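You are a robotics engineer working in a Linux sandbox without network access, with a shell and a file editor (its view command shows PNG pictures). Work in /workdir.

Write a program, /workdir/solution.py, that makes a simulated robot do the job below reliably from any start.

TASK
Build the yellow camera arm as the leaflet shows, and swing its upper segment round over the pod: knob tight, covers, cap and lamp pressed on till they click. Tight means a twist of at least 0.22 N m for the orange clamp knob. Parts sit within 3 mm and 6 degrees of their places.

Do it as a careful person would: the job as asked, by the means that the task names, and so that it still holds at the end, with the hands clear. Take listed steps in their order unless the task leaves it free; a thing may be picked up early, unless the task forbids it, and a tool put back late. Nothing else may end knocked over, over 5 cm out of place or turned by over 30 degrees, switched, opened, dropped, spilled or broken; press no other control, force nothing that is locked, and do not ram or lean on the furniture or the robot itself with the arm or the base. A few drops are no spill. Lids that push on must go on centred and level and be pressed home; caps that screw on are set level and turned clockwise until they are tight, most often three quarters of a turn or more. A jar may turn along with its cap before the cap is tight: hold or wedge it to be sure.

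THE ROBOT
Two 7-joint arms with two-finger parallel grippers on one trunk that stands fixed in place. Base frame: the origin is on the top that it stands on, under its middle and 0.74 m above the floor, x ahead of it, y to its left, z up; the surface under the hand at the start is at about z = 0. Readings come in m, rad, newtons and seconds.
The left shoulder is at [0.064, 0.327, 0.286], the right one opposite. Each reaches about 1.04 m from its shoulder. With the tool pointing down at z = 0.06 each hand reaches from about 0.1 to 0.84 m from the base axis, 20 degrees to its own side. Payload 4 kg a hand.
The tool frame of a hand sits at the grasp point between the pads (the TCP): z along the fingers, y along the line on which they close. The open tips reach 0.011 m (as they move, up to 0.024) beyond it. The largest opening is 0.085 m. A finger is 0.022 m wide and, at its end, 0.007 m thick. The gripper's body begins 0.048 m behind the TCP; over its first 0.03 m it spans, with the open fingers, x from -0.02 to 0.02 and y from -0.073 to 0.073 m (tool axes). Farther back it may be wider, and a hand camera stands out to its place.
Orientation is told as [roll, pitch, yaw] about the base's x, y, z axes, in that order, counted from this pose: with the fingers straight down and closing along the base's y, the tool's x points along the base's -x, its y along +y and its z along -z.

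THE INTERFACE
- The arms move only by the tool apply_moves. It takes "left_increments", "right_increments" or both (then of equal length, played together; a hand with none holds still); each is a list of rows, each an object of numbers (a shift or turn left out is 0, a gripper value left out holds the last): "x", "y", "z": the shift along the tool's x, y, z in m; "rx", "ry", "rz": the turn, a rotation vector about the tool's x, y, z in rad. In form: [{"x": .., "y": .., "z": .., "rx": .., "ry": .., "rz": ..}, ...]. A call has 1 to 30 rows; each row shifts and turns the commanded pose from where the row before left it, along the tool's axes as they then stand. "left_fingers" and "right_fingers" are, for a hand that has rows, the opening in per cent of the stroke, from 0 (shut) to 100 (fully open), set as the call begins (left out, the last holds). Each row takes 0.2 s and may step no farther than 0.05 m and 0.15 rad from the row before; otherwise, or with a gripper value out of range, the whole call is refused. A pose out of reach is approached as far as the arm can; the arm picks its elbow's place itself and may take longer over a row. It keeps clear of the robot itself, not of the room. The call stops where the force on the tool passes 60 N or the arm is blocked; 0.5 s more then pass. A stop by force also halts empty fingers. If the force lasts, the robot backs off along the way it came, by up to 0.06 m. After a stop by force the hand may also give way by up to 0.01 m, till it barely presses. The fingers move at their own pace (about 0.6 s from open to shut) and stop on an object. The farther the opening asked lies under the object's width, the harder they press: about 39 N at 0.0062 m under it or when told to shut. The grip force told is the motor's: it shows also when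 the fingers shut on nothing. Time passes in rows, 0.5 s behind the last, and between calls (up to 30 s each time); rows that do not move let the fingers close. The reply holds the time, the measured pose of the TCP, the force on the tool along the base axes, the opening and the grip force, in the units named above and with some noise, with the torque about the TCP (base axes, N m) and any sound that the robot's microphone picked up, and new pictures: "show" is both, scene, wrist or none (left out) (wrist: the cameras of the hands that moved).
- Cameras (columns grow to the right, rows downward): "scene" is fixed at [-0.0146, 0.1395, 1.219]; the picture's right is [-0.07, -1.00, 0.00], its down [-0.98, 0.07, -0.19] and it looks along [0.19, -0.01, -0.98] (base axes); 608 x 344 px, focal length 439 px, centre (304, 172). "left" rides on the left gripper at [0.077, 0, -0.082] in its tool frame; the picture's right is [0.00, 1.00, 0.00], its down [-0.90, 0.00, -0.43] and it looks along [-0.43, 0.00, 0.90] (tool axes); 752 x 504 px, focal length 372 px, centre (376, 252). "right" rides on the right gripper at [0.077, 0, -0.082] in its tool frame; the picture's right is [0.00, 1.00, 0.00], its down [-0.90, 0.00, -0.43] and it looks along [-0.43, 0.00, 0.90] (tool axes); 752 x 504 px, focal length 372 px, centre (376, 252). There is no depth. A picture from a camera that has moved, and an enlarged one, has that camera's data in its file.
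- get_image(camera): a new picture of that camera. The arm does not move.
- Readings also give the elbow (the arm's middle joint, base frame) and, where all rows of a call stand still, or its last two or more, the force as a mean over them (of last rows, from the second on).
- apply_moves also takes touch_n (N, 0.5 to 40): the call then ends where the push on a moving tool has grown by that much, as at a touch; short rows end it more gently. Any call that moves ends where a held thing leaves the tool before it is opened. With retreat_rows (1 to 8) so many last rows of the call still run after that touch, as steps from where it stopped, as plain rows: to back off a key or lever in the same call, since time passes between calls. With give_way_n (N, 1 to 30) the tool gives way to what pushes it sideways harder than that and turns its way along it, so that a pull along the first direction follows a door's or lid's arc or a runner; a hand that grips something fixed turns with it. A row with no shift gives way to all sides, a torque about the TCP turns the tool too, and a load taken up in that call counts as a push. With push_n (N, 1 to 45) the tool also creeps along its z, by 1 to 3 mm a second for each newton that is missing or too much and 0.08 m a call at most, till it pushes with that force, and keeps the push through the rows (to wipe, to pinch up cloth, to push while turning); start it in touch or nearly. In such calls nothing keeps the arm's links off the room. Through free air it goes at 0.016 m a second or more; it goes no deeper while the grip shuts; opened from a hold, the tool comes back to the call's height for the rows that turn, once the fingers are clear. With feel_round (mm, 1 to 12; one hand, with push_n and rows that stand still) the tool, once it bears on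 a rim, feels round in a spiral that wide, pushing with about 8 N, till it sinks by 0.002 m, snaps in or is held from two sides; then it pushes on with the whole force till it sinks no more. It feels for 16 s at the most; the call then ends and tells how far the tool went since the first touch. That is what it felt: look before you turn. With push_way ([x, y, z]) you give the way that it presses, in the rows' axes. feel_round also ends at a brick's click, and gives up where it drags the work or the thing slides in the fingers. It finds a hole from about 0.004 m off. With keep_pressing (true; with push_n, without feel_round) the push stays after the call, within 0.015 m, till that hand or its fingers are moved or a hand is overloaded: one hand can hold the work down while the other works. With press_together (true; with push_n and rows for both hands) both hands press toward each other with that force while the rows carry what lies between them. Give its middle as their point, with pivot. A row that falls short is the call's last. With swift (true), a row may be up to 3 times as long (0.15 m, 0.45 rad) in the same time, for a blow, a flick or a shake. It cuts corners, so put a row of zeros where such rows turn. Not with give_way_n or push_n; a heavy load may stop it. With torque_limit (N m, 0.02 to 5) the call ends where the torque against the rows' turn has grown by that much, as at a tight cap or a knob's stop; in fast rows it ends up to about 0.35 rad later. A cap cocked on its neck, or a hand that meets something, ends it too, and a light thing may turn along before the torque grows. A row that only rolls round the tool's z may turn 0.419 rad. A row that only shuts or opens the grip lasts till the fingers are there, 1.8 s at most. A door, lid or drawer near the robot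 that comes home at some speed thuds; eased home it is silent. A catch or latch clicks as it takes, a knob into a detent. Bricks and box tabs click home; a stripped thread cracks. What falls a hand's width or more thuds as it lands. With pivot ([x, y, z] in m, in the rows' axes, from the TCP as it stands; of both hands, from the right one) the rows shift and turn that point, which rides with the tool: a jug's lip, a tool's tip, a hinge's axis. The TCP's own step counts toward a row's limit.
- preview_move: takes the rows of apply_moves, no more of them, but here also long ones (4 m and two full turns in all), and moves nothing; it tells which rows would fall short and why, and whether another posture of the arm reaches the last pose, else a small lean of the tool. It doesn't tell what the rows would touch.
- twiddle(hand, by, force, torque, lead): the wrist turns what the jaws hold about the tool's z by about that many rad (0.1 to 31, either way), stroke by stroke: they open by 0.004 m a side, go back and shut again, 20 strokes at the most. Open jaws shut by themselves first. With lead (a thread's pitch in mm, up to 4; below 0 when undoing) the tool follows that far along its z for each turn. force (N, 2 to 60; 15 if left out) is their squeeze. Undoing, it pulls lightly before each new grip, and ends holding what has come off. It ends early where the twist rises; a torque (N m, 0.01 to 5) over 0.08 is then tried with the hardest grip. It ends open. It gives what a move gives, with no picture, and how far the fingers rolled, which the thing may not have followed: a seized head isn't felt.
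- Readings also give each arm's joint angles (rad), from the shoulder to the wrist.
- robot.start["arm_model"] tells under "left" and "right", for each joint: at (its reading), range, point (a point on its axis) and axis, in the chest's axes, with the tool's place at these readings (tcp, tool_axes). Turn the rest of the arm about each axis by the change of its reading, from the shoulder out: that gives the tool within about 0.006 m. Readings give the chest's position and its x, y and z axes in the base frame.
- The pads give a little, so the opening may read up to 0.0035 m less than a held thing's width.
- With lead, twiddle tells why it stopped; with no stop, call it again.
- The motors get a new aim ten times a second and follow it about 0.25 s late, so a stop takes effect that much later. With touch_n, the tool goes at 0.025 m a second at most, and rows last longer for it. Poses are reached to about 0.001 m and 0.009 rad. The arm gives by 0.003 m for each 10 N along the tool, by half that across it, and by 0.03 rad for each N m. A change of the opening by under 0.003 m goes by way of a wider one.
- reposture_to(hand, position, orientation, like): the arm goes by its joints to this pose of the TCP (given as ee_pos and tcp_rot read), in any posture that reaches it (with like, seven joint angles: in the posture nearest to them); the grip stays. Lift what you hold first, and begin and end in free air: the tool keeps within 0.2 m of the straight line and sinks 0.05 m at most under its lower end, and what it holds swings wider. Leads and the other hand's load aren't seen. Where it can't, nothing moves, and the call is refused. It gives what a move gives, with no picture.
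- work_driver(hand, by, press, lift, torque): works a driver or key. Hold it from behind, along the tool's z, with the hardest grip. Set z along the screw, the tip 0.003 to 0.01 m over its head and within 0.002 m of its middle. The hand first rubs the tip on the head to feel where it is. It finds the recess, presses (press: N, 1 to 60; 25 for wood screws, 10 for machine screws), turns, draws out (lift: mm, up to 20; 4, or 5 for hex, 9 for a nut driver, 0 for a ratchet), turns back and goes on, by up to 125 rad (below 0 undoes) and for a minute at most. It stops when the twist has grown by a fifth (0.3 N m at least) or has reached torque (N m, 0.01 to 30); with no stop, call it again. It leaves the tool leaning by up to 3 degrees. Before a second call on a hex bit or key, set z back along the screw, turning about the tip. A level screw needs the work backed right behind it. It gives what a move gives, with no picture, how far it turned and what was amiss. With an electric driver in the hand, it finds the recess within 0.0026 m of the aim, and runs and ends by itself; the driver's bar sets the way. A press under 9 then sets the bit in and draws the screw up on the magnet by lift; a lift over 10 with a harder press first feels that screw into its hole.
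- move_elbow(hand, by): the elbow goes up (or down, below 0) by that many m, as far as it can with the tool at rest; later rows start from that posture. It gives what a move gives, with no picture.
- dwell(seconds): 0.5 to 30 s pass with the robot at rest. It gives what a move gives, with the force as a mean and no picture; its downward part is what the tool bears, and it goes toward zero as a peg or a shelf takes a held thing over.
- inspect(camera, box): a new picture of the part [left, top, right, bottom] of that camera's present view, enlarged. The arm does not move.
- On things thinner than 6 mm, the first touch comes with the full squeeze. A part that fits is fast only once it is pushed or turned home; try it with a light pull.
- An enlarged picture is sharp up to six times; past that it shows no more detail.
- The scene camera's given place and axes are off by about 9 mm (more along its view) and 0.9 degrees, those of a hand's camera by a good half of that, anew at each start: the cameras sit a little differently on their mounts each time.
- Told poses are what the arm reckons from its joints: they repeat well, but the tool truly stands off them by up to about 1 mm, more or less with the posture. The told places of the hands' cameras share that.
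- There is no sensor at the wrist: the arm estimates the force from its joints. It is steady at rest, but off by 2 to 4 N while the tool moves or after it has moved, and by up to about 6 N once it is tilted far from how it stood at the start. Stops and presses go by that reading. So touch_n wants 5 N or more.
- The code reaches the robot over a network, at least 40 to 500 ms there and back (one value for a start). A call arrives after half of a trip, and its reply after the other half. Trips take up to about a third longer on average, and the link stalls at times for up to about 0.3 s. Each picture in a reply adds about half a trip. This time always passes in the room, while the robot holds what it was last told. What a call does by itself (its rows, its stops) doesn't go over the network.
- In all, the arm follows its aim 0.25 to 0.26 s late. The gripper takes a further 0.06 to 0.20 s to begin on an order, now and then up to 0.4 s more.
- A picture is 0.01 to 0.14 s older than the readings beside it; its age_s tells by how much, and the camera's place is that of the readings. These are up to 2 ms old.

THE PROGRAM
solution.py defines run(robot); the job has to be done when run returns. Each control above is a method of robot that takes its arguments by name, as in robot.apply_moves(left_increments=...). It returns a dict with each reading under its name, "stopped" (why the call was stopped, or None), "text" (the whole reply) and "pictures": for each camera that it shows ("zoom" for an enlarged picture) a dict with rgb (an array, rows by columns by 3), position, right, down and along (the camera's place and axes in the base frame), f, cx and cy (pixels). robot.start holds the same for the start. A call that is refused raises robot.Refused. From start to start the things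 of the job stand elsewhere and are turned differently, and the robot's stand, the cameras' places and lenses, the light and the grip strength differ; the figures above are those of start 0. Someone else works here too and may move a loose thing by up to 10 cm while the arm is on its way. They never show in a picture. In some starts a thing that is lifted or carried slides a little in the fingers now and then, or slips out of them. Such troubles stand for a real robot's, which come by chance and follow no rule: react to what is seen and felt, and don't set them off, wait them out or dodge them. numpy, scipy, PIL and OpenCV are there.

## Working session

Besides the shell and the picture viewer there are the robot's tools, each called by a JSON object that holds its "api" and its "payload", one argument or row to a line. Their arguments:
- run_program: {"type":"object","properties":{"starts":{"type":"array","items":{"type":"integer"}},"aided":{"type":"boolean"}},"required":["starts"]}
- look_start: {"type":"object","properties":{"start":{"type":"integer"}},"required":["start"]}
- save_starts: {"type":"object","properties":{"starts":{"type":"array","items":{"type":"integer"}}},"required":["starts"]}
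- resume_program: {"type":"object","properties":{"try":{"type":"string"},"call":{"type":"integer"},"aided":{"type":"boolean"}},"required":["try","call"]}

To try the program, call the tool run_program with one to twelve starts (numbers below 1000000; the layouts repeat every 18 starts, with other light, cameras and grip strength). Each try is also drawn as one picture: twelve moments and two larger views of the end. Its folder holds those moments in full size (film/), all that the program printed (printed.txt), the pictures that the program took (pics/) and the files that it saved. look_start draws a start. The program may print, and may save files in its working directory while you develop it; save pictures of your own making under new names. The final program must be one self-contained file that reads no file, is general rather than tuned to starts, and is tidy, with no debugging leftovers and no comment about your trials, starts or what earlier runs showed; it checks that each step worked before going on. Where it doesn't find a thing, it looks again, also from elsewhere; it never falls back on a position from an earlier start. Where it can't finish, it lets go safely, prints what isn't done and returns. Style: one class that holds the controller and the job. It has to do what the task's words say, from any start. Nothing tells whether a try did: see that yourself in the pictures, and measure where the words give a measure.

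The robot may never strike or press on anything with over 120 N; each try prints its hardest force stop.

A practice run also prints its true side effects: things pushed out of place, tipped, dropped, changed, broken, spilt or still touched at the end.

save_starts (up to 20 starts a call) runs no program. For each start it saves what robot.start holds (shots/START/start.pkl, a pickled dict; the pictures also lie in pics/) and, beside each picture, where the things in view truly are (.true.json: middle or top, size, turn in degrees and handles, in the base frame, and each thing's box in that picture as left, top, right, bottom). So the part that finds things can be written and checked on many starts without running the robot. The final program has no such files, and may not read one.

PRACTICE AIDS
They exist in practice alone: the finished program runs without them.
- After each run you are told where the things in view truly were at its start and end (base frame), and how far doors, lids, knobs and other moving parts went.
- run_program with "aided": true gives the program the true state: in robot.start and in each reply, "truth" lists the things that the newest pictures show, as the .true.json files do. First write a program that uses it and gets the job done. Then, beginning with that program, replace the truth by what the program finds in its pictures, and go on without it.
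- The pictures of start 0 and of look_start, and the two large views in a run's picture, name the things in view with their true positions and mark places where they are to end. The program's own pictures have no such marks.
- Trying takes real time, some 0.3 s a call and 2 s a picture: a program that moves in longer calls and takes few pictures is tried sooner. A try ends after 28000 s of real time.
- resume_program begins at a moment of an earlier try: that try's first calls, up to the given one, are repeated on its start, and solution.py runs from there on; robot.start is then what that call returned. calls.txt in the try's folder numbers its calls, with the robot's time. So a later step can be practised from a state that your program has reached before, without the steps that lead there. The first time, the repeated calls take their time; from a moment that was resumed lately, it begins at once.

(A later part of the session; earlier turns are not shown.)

```bash
cd /workdir/dev; cat src/10_head.py src/20_shapes.py src/30_motion.py
```

```text
"""Builds the yellow camera arm of the leaflet with two arms and their hand cameras.

Poses are 4 x 4 matrices; shapes are written in mm and kept in m. The rig is the base plate with its
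post: its frame stands on the bench under the post, x away from the label and y towards the lug.
"""
import functools
import itertools
from types import SimpleNamespace as Record

import cv2
import numpy as np
from scipy.fft import fft2, ifft2, next_fast_len
from scipy.optimize import minimize
from scipy.spatial.transform import Rotation

MM = 0.001
DEG = np.pi / 180
GRAIN = 0.2 * MM
inv = np.linalg.inv
norm = np.linalg.norm


def shift(x=0.0, y=0.0, z=0.0):
    offset = np.stack(np.broadcast_arrays(x, y, z), -1)
    pose = np.tile(np.eye(4), offset.shape[:-1] + (1, 1))
    pose[..., :3, 3] = offset
    return pose


def turn(axis, angle):
    i, j = {'x': (1, 2), 'y': (2, 0), 'z': (0, 1)}[axis]
    pose = np.tile(np.eye(4), np.shape(angle) + (1, 1))
    pose[..., i, i] = pose[..., j, j] = np.cos(angle)
    pose[..., j, i] = np.sin(angle)
    pose[..., i, j] = -np.sin(angle)
    return pose


def motion(step):
    """The pose for a shift and a rotation vector."""
    step = np.asarray(step, float)
    pose = shift(*np.moveaxis(step[..., :3], -1, 0))
    pose[..., :3, :3] = Rotation.from_rotvec(step[..., 3:]).as_matrix()
    return pose


def step_of(pose):
    """The shift and the rotation vector of a pose."""
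    return np.concatenate([pose[..., :3, 3], Rotation.from_matrix(pose[..., :3, :3]).as_rotvec()], -1)


def carry(pose, points):
    return points @ np.swapaxes(pose[..., :3, :3], -1, -2) + pose[..., None, :3, 3]


def heading(vector):
    return np.arctan2(vector[..., 1], vector[..., 0])


def fingertip(width):
    """How far the fingertips reach beyond the TCP at this opening."""
    return np.sqrt(0.0575 ** 2 - (width / 2 - 0.0055) ** 2) - 0.033


def solid(profile, at=(0, 0), core=(0, 0), taper=0.0, hollow=False):
    """A profile of (radius, height) pairs, anticlockwise, swept round a rectangle of half sides `core`.

    Along x the radius grows by `taper` for each unit of length. A hollow solid is cut out of those before it.
    """
    profile = np.reshape(profile, (-1, 2)) * MM
    (radius, high), low = profile.max(0), profile[:, 1].min()
    section = np.zeros((int((high - low) / GRAIN) + 2, int(radius / GRAIN) + 3), np.uint8)
    cv2.fillPoly(section, [np.round((profile - (0, low)) / GRAIN).astype(int)], 1)
    return Record(profile=profile, at=np.array([*at, 0]) * MM, core=np.array(core) * MM, taper=taper, hollow=hollow,
                  radius=radius, low=low, high=high, section=section > 0)


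def block(radius, low, high, bore=0, **where):
    return solid((bore, low, radius, low, radius, high, bore, high), **where)


DOWN = turn('x', np.pi)
FULLY_OPEN = 0.085
LENS = shift(0.077, 0, -0.082) @ turn('y', -25.5 * DEG) @ turn('z', 90 * DEG)

# Balls (x, y, z, radius) round the gripper: those of a finger count from its tip's inner edge.
FINGER_BALLS = MM * np.array([
    (7.5, 3.5, -3.5, 3.5), (2.5, 3.5, -3.5, 3.5), (4.5, 7, -12, 7), (4.5, 7, -21, 7), (4.5, 7, -31, 7),
    (5, 16, -42, 9), (13, 8, -45, 7), (7, 26, -51, 9), (7, 26, -64, 11)])
HAND_BALLS = MM * np.array([
    (0, 0, -69, 21), (0, 28, -72, 22), (0, -28, -72, 22), (0, 55, -76, 19), (0, -55, -76, 19),
    (0, 0, -112, 43), (0, 0, -150, 49), (84, 0, -100, 23), (55, 0, -115, 22), (60, 25, -155, 30),
    (60, -25, -155, 30), (-40, 0, -102, 26)])
# Boxes that hide things from the hand camera: two corners, counted from a fingertip's inner edge.
GRIPPER_BOXES = MM * np.array([((-12, -0.5, -39), (12, 8, 1)), ((-9, 0, -45), (9, 15, -4)),
                               ((-20, -4, -120), (20, 35, -37)), ((-20, -50, -120), (20, 60, -56))])
RAY_STEPS = MM * np.concatenate([[1, 2], np.arange(3.5, 40, 2.5), np.arange(42, 130, 6)])
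# Balls along the arm: from joint, to joint, share of the way, radius with a margin.
LINK_BALLS = np.array([
    (1, 3, 0.45, 0.065), (1, 3, 0.62, 0.065), (1, 3, 0.8, 0.07), (3, 5, 0, 0.09), (3, 5, 0.25, 0.07),
    (3, 5, 0.5, 0.06), (3, 5, 0.75, 0.065), (5, 7, 0, 0.075), (5, 7, 0.18, 0.062), (5, 7, 0.35, 0.055)])
# How far each joint swings the hand, and the joint angles from which the way points of a trip are drawn.
JOINT_WEIGHTS = np.array([1, 1.3, 1, 1, 0.5, 0.6, 0.25])
TRAVEL_RANGE = np.array([(-2.8, -0.4, -1, 0.6, -2, 0.4, -2.7), (2.8, 1.3, 1, 2.35, 2, 1.9, 2.7)])
# The robot's camera mast as rods: one end, other end, radius.
MAST = (((0, 0, 0), (0, 0, 0.045), 0.058), ((0, 0, 0), (0, 0, 0.12), 0.028),
        ((-0.125, 0, 0.1), (0.095, 0, 0.1), 0.027), ((0, 0, 0.1), (-0.19, 0, 0.78), 0.028),
        ((-0.19, 0, 0.75), (-0.15, 0, 1.05), 0.07))

FINGER = [block(4.7, 0.15, 1.65, at=(0, 18.75), core=(6.3, 14.05)),
          block(4.7, 1.65, 6.75, at=(0, 18.75), core=(6.3, 14.05)),
          block(0.3, 6.75, 13.5, at=(0, 21.4), core=(7, 15))]

# The two segments of the yellow arm both count from the foot of its elbow, with x along the segment.
LOWER = [block(25.6, 0, 27.8, at=(85, 0), core=(85, 0)), block(20.3, 0, 27.8, at=(197.5, 0), core=(27.5, 0), taper=-0.19),
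         block(20.6, 27.8, 49.6, at=(170, 0)), block(22.5, 27.8, 37), block(12.2, -1, 51, at=(170, 0), hollow=True),
         block(4.3, -1, 29, at=(225, 0), hollow=True), block(0.3, 20.5, 28, at=(85, 0), core=(40.15, 9.1), hollow=True)]
UPPER = [block(21.9, 37, 58.2, at=(59, 0), core=(59, 0), taper=-0.019), block(7.35, 58.2, 64),
         block(14.5, 36, 59, at=(118, 0), hollow=True), block(0.3, 51, 58.4, at=(60, 0), core=(28.1, 9.1), hollow=True)]
SHAPES = {
    'rig': [block(0.5, 0, 8, at=(-47.5, -95), core=(96, 178.2)), block(0.3, 8, 8.2, at=(-122, -60), core=(9.4, 64.5)),
            solid((20.5, 8, 28, 8, 28, 20, 22, 20, 20.5, 18.5), at=(-102.2, -229)),
            solid((0, 8, 43.8, 8, 43.8, 18, 30.2, 30.5, 0, 30.5)), solid((0, 30.5, 30.2, 30.5, 27.8, 80, 0, 80)),
            solid((0, 80, 12, 80, 12, 135.6, 10.1, 137.5, 0, 137.5)),
            solid((0, 137.5, 3.8, 137.5, 3.8, 161.8, 2.8, 162.8, 0, 162.8)),
            solid((4.3, 64.5, 15, 64.5, 15, 87.3, 5.8, 87.3, 4.3, 85.8), at=(0, 55)),
            block(0.5, 65, 80, at=(0, 36), core=(10.5, 10.5))],
    'holder': [block(0.5, 0, 4, core=(67.5, 33.5)), block(0.5, 4, 26, core=(61.5, 25.5)),
               block(11, 6, 27, at=(-34, 0), hollow=True), block(5, 6, 27, at=(41, 0), hollow=True)],
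    'arm': LOWER + UPPER, 'lower': LOWER, 'upper': UPPER,
    'pod': [solid((0, 0, 18.4, 0, 21.2, 36.5, 23.2, 37, 23.2, 43.2, 25.4, 43.2, 25.4, 44.6, 0, 44.6)),
            block(22.7, 44.6, 44.8)],
    'ring': [solid((12.6, 0, 25.85, 0, 25.85, 7.7, 13.5, 7.7, 12.6, 6.8))],
    'washer': [solid((4.4, 0, 19.85, 0, 19.85, 7.7, 5.3, 7.7, 4.4, 6.8))],
    'pin': [solid((0, 0, 2.5, 0, 3.8, 2.5, 3.8, 42, 7.5, 42, 7.5, 46.5, 9, 48.5, 9, 61, 8.6, 62.5, 7.5, 63.6, 6, 64, 0, 64))],
    'knob': [block(12.1, 0, 10), block(19.85, 10, 19.8),
             solid((0, 19.8, 19.4, 19.8, 19.4, 22.3, 18.85, 24.5, 17.3, 26.2, 15.2, 26.8, 0, 26.8))],
    'cap': [solid((0, 7, 9.3, 7, 9.3, 0, 18, 0, 18, 11, 17.6, 12.7, 16.4, 13.9, 14.8, 14.4, 0, 14.4))],
    'short': [block(0.5, 0, 5.2, core=(26.9, 7.8)), block(1.5, 5.2, 12.3, core=(29, 11.3))],
    'long': [block(0.5, 0, 5.2, core=(38.9, 7.8)), block(1.5, 5.2, 12.3, core=(41, 11.3))],
    'sleeve': [solid((10.3, 0, 13.9, 0, 13.9, 22, 20.05, 22, 20.05, 29.6, 11.8, 29.6, 10.3, 28.1))],
    'camera': [block(10, 0, 46), solid((0, 46, 17.5, 46, 19.05, 47.5, 19.05, 79.7, 17.1, 81.7, 0, 81.7)),
               solid((0, 81.7, 6.05, 81.7, 6.05, 86.7, 5.05, 87.7, 0, 87.7))],
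    'lamp': [block(12, 0, 7.5), solid((0, 7.5, 12, 7.5, 12, 20, 11.3, 23, 9.3, 25.1, 6.6, 25.9, 0, 25.9))],
}
# For each colour the ranges of hue, saturation and value, and the least share of a thing that has it.
COLOURS = {name: Record(ranges=np.reshape(figures[:6], (3, 2)).T, share=figures[6]) for names, figures in (
    ('mat', (195, 225, 0.095, 0.27, 0.2, 1, 1)), ('rig holder washer sleeve', (-60, 300, 0, 0.09, 0.55, 2, 0.7)),
    ('cap', (-60, 300, 0, 0.09, 0.5, 0.92, 0.85)), ('short long', (-60, 300, 0, 0.09, 0.15, 0.68, 0.7)),
    ('ring', (30, 43, 0.25, 1, 0.3, 2, 0.5)), ('arm', (43, 58, 0.22, 1, 0.3, 2, 0.5)),
    ('pin', (-15, 10, 0.2, 1, 0.3, 2, 0.28)), ('knob', (11, 29, 0.25, 1, 0.3, 2, 0.5)),
    ('lamp', (125, 165, 0.18, 1, 0.3, 2, 0.45)), ('pod', (220, 240, 0.25, 1, 0.3, 2, 0.25)),
    ('camera', (205, 222, 0.255, 0.6, 0.2, 0.8, 0.3))) for name in names.split()}
WHITE_BALANCE = np.array([0.99, 1, 1.03], 'f4')
# The angles from upright at which things rest on the bench, and those at which they may after a fall.
LEANS = {'pin': (84,), 'camera': (0, 90)}
TUMBLES = {'pod': (81, 180), 'knob': (52, 87, 180), 'cap': (91, 180), 'short': (180,), 'long': (180,),
           'sleeve': (74, 180), 'lamp': (93, 180), 'ring': (90,), 'washer': (90,)}
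# A flat part that is let go on its edge at this angle tips over the right way up.
TIPPING = dict.fromkeys(('ring', 'washer', 'cap', 'short', 'long'), (70,))
# The doubt about the six motions of the yellow arm, and of a small part, that has come to rest askew.
ARM_ASKEW = np.array([0.002, 0.002, 0.005, 0.06, 0.03, 0.01])
PART_ASKEW = np.array([0.003, 0.003, 0.003, 0.1, 0.1, 0])
# The corners of the mat in front of the leaflet, less a margin, in the rig's frame.
MAT = np.array([(-0.45, -0.68), (0.03, 0.48)])
# Spots round the rig to look at, and a grid over the bench beside and behind the leaflet's front.
SURVEY = np.array([(0, 0.27, 0), (-0.25, 0.25, 0), (-0.22, -0.1, 0), (-0.25, -0.45, 0), (0, -0.5, 0)])
CELL = 0.004
REAR = np.stack(np.meshgrid(np.arange(-0.1, 0.3, CELL), np.arange(-0.9, 0.7, CELL), 0, indexing='ij'), -1)[:, :, 0]
DECKS = ('rig', 'lower', 'upper')


def part(base, place, entry, width, tips, along=0, pinch=None, repeats=24, proud=0, drop=0, shut_to=0):
    """Where a part goes on its base and how it is held, from figures in mm.

    `entry` is the height above its place at which it starts to engage. The pads close across `width` with
    their tips at the height `tips`, or round the height `pinch` when the part lies on its side. `repeats`
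    tells in how many turns about its axis it fits. It stands `proud` of its place till it is pressed or screwed
    home, or is let go `drop` above it. The fingers are told the opening `shut_to`, which spares a frail part.
    """
    return Record(base=base, place=shift(*np.array(place) * MM), entry=entry * MM, width=width * MM, tips=tips * MM,
                  along=along * MM, pinch=(pinch or tips + 4) * MM, proud=proud * MM, drop=drop * MM,
                  shut_to=shut_to * MM, turns=turn('z', np.arange(repeats) * 2 * np.pi / repeats))


PARTS = {
    'pod': part('rig', (-102.2, -229, 8), entry=12, width=50, tips=25, pinch=38, shut_to=46.5),
    'ring': part('rig', (0, 0, 80), entry=83, width=50, tips=1.3, drop=16),
    'arm': part('rig', (0, -170, 88), entry=75, width=50.8, tips=6, along=110, pinch=29.1, repeats=1),
    'pin': part('lower', (225, 0, -14), entry=42, width=18, tips=45, pinch=58),
    'washer': part('rig', (0, 0, 138), entry=25, width=37, tips=1.3),
    'knob': part('rig', (0, 0, 146), entry=17, width=39, tips=9, pinch=16, proud=8),
    'cap': part('upper', (0, 0, 58.2), entry=6, width=36, tips=2, pinch=7, proud=1.5),
    'short': part('upper', (60, 0, 53), entry=5, width=26, tips=6.6, repeats=2, proud=1.5),
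    'long': part('lower', (85, 0, 22.7), entry=5, width=26, tips=6.6, repeats=2, proud=1.5),
    'sleeve': part('upper', (118, 0, 36.2), entry=22, width=39, tips=23.3, pinch=26),
    'camera': part('sleeve', (0, 0, -16.2), entry=46, width=38, tips=55, pinch=64),
    'lamp': part('camera', (0, 0, 81.7), entry=6, width=24, tips=5, pinch=14, proud=1.5),
}
PARTS['arm'].place = PARTS['arm'].place @ turn('z', 90 * DEG)
# The leaflet's order; the swing is checked once more before the knob clamps the yellow arm.
STEPS = tuple('pod ring arm pin swing washer swing knob cap short long sleeve camera lamp'.split())
CLICKING = ('cap', 'short', 'long', 'lamp')
# Where fingertips press on a part: along it, its height there, and their opening.
PRESS_SPOTS = {name: MM * np.array(spot) for name, spot in dict(
    arm=(172, 49.6, 22), cap=(0, 14.4, 6), short=(0, 12.3, 3), long=(0, 12.3, 3), lamp=(0, 25.9, 3)).items()}
BORE = 170 * MM
SWING = 120 * DEG
PITCH = 1.25 * MM
# Tilts of the hand: the last serves only to turn a part over, and the heavy yellow arm takes only the first three.
TILTS = np.array([0, 15, -15, 30, -30, 45, -40, 58]) * DEG
# In a tight spot the hand may come turned and rolled against a part, which the pads then bring into line.
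SKEWS = sorted(((yaw * DEG, roll * DEG) for yaw in (0, 20, -20, 40, -40) for roll in (0, 13, -13)), key=norm)


class CameraArmBuilder:
    """The controller of both arms, their eyes, and the job."""

    def __init__(self, robot):
        self.robot = robot
        self.troubles = (RuntimeError, ValueError, LookupError, cv2.error, robot.Refused)
        self.arms = [self.describe_arm(side) for side in ('left', 'right')]
        self.to_do = list(STEPS)
        self.poses = {}
        self.loose = {*PARTS, 'holder'}
        self.sightings = []
        self.last_seen = {}
        self.failures = []
        self.heard = ''
        self.fallen = set()
        self.troubled = False
        self.bare = REAR[..., 0] < 0.055
        self.clutter = np.zeros(self.bare.shape)
        self.random = np.random.default_rng(0)
        self.note(robot.start)

    # ---- Talking to the robot

    def note(self, reply):
        for arm in self.arms:
            arm.q = np.array(reply[arm.side + '_joint angles'])
            arm.width, arm.grip = reply[arm.side + '_width'], reply[arm.side + '_gripper_force']
            arm.pose = shift(*reply[arm.side + '_ee_pos'])
            arm.pose[:3, :3] = Rotation.from_euler('xyz', reply[arm.side + '_tcp_rot']).as_matrix() * (-1, 1, -1)
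        return reply

    def call(self, control, **arguments):
        """Runs a control, and gives up the step where a part has left the fingers."""
        reply = self.note(getattr(self.robot, control)(**arguments))
        self.heard += str(reply.get('heard', ''))
        for arm in self.arms:
            if arm.held and (arm.grip < 1 or arm.width < PARTS[arm.held].width - 0.007):
                name, arm.held = arm.held, None
                self.poses[name] = arm.pose @ arm.hold
                self.fallen.add(name)
                self.lose(name)
                self.set_fingers(arm, PARTS[name].width + 0.01)
                raise RuntimeError(f'the {name} slipped out of the fingers')
        return reply

    def play(self, arm, steps, opening=None, **options):
        """Plays rows of six numbers; ends early where the robot stops a call."""
        rows = [dict(zip(('x', 'y', 'z', 'rx', 'ry', 'rz'), map(float, step))) for step in steps]
        if opening is not None:
            options[arm.side + '_fingers'] = float(np.clip(100 * opening / FULLY_OPEN, 0, 100))
< truncated lines 266-290 >
...reversed(range(7)):
            back = Rotation.from_rotvec(-model['at'][i] * axes[i] / norm(axes[i])).as_matrix()
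            points[i:] = (points[i:] - points[i]) @ back.T + points[i]
            axes[i:] = axes[i:] @ back.T
            tool[:3, :3] = back @ tool[:3, :3]
        points += self.robot.start['chest position']
        return Record(side=side, base=points[0], links=shift(*np.diff(points, axis=0).T), tool=np.round(tool),
                      sign=np.sign(axes[:, 1] + axes[:, 2]), limits=np.array(model['range']),
                      shoulder=np.array([*points[0, :2], points[1, 2]]), lengths=np.diff(points[1::2, 2]),
                      lens=LENS, lens_support=0, first_view=None, held=None, hold=None, tries=0, parked=False, rest=None)

    @staticmethod
    def forward(arm, q):
        """The tool's pose, the joints' places with the TCP, and the joints' axes."""
        frame = shift(*arm.base)
        places, axes = [], []
        for i in range(7):
            frame = frame @ turn('zy'[i % 2], q[..., i] * arm.sign[i])
            places.append(frame[..., :3, 3])
            axes.append(frame[..., :3, 2 - i % 2] * arm.sign[i])
            frame = frame @ arm.links[i]
        return frame @ arm.tool, np.stack(places + [frame[..., :3, 3]], -2), np.stack(axes, -2)

    def approach(self, arm, q, target, rounds, free=1.0):
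        """Least joint motion towards a pose, which is also how the robot follows rows."""
        for _ in range(rounds):
            pose, places, axes = self.forward(arm, q)
            jacobian = np.concatenate([np.cross(axes, places[..., 7:, :] - places[..., :7, :]), axes], -1) * free
            twist = np.cross(pose[..., :3, :3], target[..., :3, :3], axis=-2).sum(-1) / 2
            error = np.concatenate([target[..., :3, 3] - pose[..., :3, 3], twist], -1)
            normal = np.swapaxes(jacobian, -1, -2) @ jacobian + 1e-5 * np.eye(6)
            q = q + (jacobian @ np.linalg.solve(normal, error[..., None]))[..., 0]
        return q

    def inverse(self, arm, targets):
        """Joint angles with the elbow up for many tool poses, and how far they stay from the limits."""
        upper, fore, hand = arm.lengths
        wrist = targets[:, :3, 3] - hand * targets[:, :3, 2] - arm.shoulder
        span = norm(wrist, axis=1)
        elbow = np.arccos(np.clip((span ** 2 - upper ** 2 - fore ** 2) / (2 * upper * fore), -1, 0.999))
        lean = np.arccos(wrist[:, 2] / span) - np.arctan2(fore * np.sin(elbow), upper + fore * np.cos(elbow))
        rest = inv(turn('z', heading(wrist)) @ turn('y', lean + elbow)) @ targets @ inv(arm.tool)
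        side = np.where(rest[:, 0, 2] < 0, -1, 1)
        q = np.stack([heading(wrist), lean, 0 * lean, elbow, np.arctan2(side * rest[:, 1, 2], side * rest[:, 0, 2]),
                      side * np.arccos(np.clip(rest[:, 2, 2], -1, 1)),
                      np.arctan2(side * rest[:, 2, 1], -side * rest[:, 2, 0])], -1) * arm.sign
        q = self.approach(arm, q, targets, 3, free=(np.arange(7) != 2)[:, None])
        missed = norm(self.forward(arm, q)[0] - targets, axis=(1, 2)) > 0.003
        return q, np.where(missed, -1, self.slack(arm, q))

    @staticmethod
    def slack(arm, q):
        """The least angle to a joint limit, a stretched elbow or a straight wrist."""
        limits = np.minimum(q - arm.limits[:, 0], arm.limits[:, 1] - q).min(-1)
        return np.minimum(limits, np.minimum(q[..., 3] - 0.3, abs(q[..., 5]) - 0.25))

    # ---- Keeping clear of things

    @staticmethod
    def rod(one, other, radius):
        along = np.subtract(other, one)
        pose = shift(*np.add(one, other) / 2) @ turn('z', heading(along)) @ turn('y', np.arccos(along[2] / norm(along)))
        return pose, (0, 0, radius, norm(along) / 2)

    def obstacles(self, arm, skip, ahead):
        """Everything in the way as prisms: a pose, and half sides of the core, radius and half height.

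        When planning `ahead`, the other arm counts as parked, where it will be by then.
        """
        other = self.other(arm)
        prisms = [self.rod(*piece) for piece in MAST]
        prisms += [self.rod(each.shoulder * (1, 1, 0), each.shoulder + (0, 0, 0.055), 0.058) for each in self.arms]
        prisms.append(self.rod(arm.shoulder - (0, 0, 0.055), arm.shoulder + (0, 0, 0.06), 0.085))
        if not ahead or other.rest is not None:
            pose, places, axes = self.forward(other, other.rest if ahead else other.q)
            prisms += [self.rod(other.shoulder - 0.08 * axes[1], other.shoulder + 0.08 * axes[1], 0.058)]
            prisms += [self.rod(places[1] + 0.15 * (places[3] - places[1]), places[3], 0.065), self.rod(places[3], places[5], 0.07)]
            prisms += [self.rod(places[i] - (0, 0, 0.08), places[i] + (0, 0, 0.08), 0.085) for i in (3, 5)]
            prisms.append((pose @ shift(0.025, 0, -0.14), (0.02, 0.01, 0.07, 0.17)))
        for name, pose in self.poses.items():
            if name not in skip and name != arm.held:
                prisms += [(pose @ shift(*s.at[:2], (s.low + s.high) / 2),
                            (*s.core, s.radius + abs(s.taper) * s.core[0], (s.high - s.low) / 2))
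                           for s in SHAPES[name] if not s.hollow]
        return inv([pose for pose, _ in prisms]).astype('f4'), np.array([size for _, size in prisms], 'f4')

    @staticmethod
    def hand_balls(width):
        finger = FINGER_BALLS + (0, width / 2, fingertip(width), 0)
        return np.vstack([finger * (x, y, 1, 1) for x in (1, -1) for y in (1, -1)] + [HAND_BALLS])

    @staticmethod
    def load_balls(name, hold):
        """Balls round a held part, in the tool's frame."""
        balls = []
        for s in SHAPES[name]:
            along = np.linspace(-s.core[0], s.core[0], 1 + int(s.core[0] / 0.015))
            radius = max(s.radius + s.core[1], min((s.high - s.low) / 2, 0.012))
            heights = np.unique(np.clip([s.low + radius / 2, s.high - radius / 2], s.low, s.high))
            balls += [(*carry(hold, s.at + (x, 0, z))[0], radius) for x in along for z in heights if not s.hollow]
        return np.array(balls)

    def thing_distance(self, arm, points, skip, ahead):
        """Distance to the robot itself and to the things that are known."""
        frames, sizes = self.obstacles(arm, skip, ahead)
        x, y, z = (abs(points.astype('f4') @ frames[:, i, :3].T + frames[:, i, 3]) for i in range(3))
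        radial = np.sqrt(np.maximum(x - sizes[:, 0], 0) ** 2 + np.maximum(y - sizes[:, 1], 0) ** 2) - sizes[:, 2]
        return np.sqrt((np.maximum(radial, 0) ** 2 + np.maximum(z - sizes[:, 3], 0) ** 2).min(-1))

    def room_distance(self, points):
        """Distance to the bench, the wall behind it, and the leaflet and other things that stand about."""
        distance = points[..., 2]
        if 'rig' not in self.poses:
            return distance - 0.27
        local = carry(inv(self.poses['rig']), points)
        cells = np.clip((local - REAR[0, 0])[..., :2] / CELL + 0.5, 0, np.array(self.bare.shape) - 1).astype(int)
        slope = np.maximum((distance - 1.4 * (local[..., 0] - 0.055)) / 1.72, distance - 0.275)
        behind = np.maximum(slope, self.clutter[cells[..., 0], cells[..., 1]])
        return np.minimum(np.minimum(distance, behind), 0.285 - local[..., 0])

    def clearance(self, arm, q, width, load=None, skip=(), ahead=False):
        """The least distance of arm, hand and load from everything else, for many postures."""
        pose, places, _ = self.forward(arm, q)
        balls = self.hand_balls(width) if load is None else np.vstack([self.hand_balls(width), load])
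        one, other, share = LINK_BALLS[:, 0].astype(int), LINK_BALLS[:, 1].astype(int), LINK_BALLS[:, 2:3]
        centres = np.concatenate([carry(pose, balls[:, :3]), places[:, one] * (1 - share) + places[:, other] * share], 1)
        things = self.thing_distance(arm, centres, skip, ahead)
        radii = np.concatenate([balls[:, 3], LINK_BALLS[:, 3]])
        shoulder, upper = places[:, 1:2], places[:, 3:4] - places[:, 1:2]
        offsets = centres[:, :len(balls)] - shoulder
        along = np.clip(np.sum(offsets * upper, -1, keepdims=True) / arm.lengths[0] ** 2, 0, 1)
        things[:, :len(balls)] = np.minimum(things[:, :len(balls)], norm(offsets - along * upper, axis=-1) - 0.055)
        return (np.minimum(things, self.room_distance(centres)) - radii).min(-1)

    # ---- Travelling

    def free_part(self, arm, path, ends, margin):
        """A row of postures as far as it keeps its margin and height; near the tight ends of a trip it only has to gain room."""
        postures = np.vstack([ends, path])
        clear = self.clearance(arm, postures, arm.width, self.load_balls(arm.held, arm.hold) if arm.held else None)
        tool = self.forward(arm, postures)[0][:, :3, 3]
        needed = (clear[:2] - 0.003 + 6 * margin * norm(tool[2:, None] - tool[:2], axis=2)).min(1)
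        height = (tool[:2, 2] - 0.04 + 0.7 * norm((tool[2:, None] - tool[:2])[..., :2], axis=2)).min(1)
        return path[np.cumprod((clear[2:] >= np.minimum(margin, needed)) & (tool[2:, 2] > np.minimum(0.15, height))) > 0]

    def line(self, arm, one, other):
        """Postures on the straight line between two, a row apart."""
        poses = self.forward(arm, np.linspace(one, other, 9))[0]
        steps = step_of(inv(poses[:-1]) @ poses[1:])
        count = 8 * max(norm(steps[:, :3], axis=1).max() / 0.042, norm(steps[:, 3:], axis=1).max() / 0.135)
        return np.linspace(one, other, int(count) + 2)

    @staticmethod
    def tucked(azimuth, roll, lean=-0.1):
        """A posture with the hand drawn in and up, pointing down."""
        return np.array([azimuth, lean, 0, 1.7, 0, np.pi - 1.7 - lean, roll])

    def route(self, arm, goal):
        """A free chain of straight joint moves: trees grow from both ends, at first upwards, till they meet."""
        ends = np.array([arm.q, goal])
        lifted, slack = self.inverse(arm, (shift(z=[[0.06], [0.12], [0.2]]) @ self.forward(arm, ends)[0]).reshape(-1, 4, 4))
        targets = [goal, arm.q, *np.where(slack[:, None] > 0, lifted, np.tile(ends, (3, 1))), *(self.tucked(q[0], q[6]) for q in ends)]
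        trees = [[[q]] for q in ends]

        def grow(tree, target):
            chain = tree[np.argmin(norm((np.array([each[-1] for each in tree]) - target) * JOINT_WEIGHTS, axis=1))]
            path = self.line(arm, chain[-1], target)
            free = self.free_part(arm, path, ends, margin)
            if len(free) == len(path) or len(free) > 3:
                tree.append([*chain, target if len(free) == len(path) else free[len(free) * 2 // 3]])
            return len(free) == len(path)

        for count in range(1200):
            margin, own, opposite = np.clip(0.024 - count * 0.00003, 0.006, 0.02), trees[count % 2], trees[1 - count % 2]
            if count >= len(targets):
                middle = own[self.random.integers(len(own))][-1] if count % 4 < 2 else self.tucked(self.random.uniform(*np.sort(ends[:, 0])), 0)
                targets.append(np.clip(middle + self.random.normal(0, 1, 7) * (0.3, 0.35, 0, 0.35, 0.3, 0.35, 1), *TRAVEL_RANGE))
            grow(own, targets[count])
            if grow(opposite, own[-1][-1]):
                break
        else:
            raise RuntimeError(f'no free way for the {arm.side} arm')
        chain, short = [*trees[0][-1], *trees[1][-1][-2::-1]], [arm.q]
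        while len(chain) > 1:
            paths = ((i, self.line(arm, chain[0], chain[i])) for i in range(len(chain) - 1, 1, -1))
            chain = chain[next((i for i, path in paths if len(self.free_part(arm, path, ends, margin)) == len(path)), 1):]
            short.append(chain[0])
        return short[1:]

    def reposture(self, arm, goal, splits=3):
        """Moves joint by joint, in halves where the way is long or sags, or the robot refuses it whole."""
        poses = self.forward(arm, np.linspace(arm.q, goal, 9))[0]
        way = poses[:, :3, 3]
        if norm(np.diff(way, axis=0), axis=1).sum() < 0.6 and way[:, 2].min() > way[[0, -1], 2].min() - 0.04 or not splits:
            angles = Rotation.from_matrix(poses[-1, :3, :3] * (-1, 1, -1)).as_euler('xyz')
            try:
                reply = self.call('reposture_to', hand=arm.side, position=way[-1].tolist(), orientation=angles.tolist(), like=goal.tolist())
            except self.robot.Refused:
                if not splits:
                    raise
            else:
                if not reply['stopped'] and abs(arm.q - goal).max() > 1:
                    raise RuntimeError(f'the {arm.side} arm took another posture than the one asked for')
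                return reply
        reply = self.reposture(arm, (arm.q + goal) / 2, splits - 1)
        return reply if reply['stopped'] else self.reposture(arm, goal, splits - 1)

    def follow(self, arm, goal):
        """One straight joint move: by rows where the elbow won't wander, else joint by joint."""
        path = self.line(arm, arm.q, goal)
        expected = [arm.q]
        for pose in self.forward(arm, path[1:])[0]:
            expected.append(self.approach(arm, expected[-1], pose, 2))
        expected = np.array(expected)
        rows_work = self.slack(arm, expected).min() > 0.02 and len(self.free_part(arm, expected, path[[0, -1]], 0.015)) == len(path)
        drift = abs(expected[-1] - goal).max()
        if not rows_work or drift > 0.45 or self.slack(arm, expected[-1]) < min(0.25, self.slack(arm, goal) - 0.03):
            try:
                return self.reposture(arm, goal)
            except self.robot.Refused:
                if not rows_work:
                    raise
        return self.glide(arm, *self.forward(arm, self.line(arm, arm.q, goal)[1:])[0], pace=0.048)

    def other(self, arm):
        return self.arms[arm is self.arms[0]]

    def go(self, arm, goal):
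        for q in self.route(arm, goal):
            reply = self.follow(arm, q)
            if reply['stopped'] or norm(arm.pose - self.forward(arm, q)[0]) > 0.06:
                raise RuntimeError(f'the {arm.side} arm was held up on its way')

    def park(self, arm):
        """Turns an arm away to its own side or, where the wall is too near for that, raises it."""
        roll = np.clip(arm.q[6], -2, 2)
        turned = np.array([self.tucked(azimuth, roll, 0.25) for azimuth in np.linspace(0, -1.9, 8)])
        raised = np.array([(azimuth, -0.1, 0, 0.65, 0, 0.7, roll) for azimuth in (0.4, 0.8, 1.2)])
        if self.clearance(arm, turned, arm.width, ahead=True).min() > 0.01:
            arm.rest = turned[-1]
        else:
            arm.rest = raised[np.minimum(self.clearance(arm, raised, arm.width), 0.05).argmax()]
        self.go(arm, arm.rest)
        arm.parked = True

    def travel(self, arm, goal):
        """Takes an arm to a posture, once the other one is out of the way."""
        if not self.other(arm).parked:
            self.park(self.other(arm))
        arm.parked = False
        self.go(arm, goal)
```

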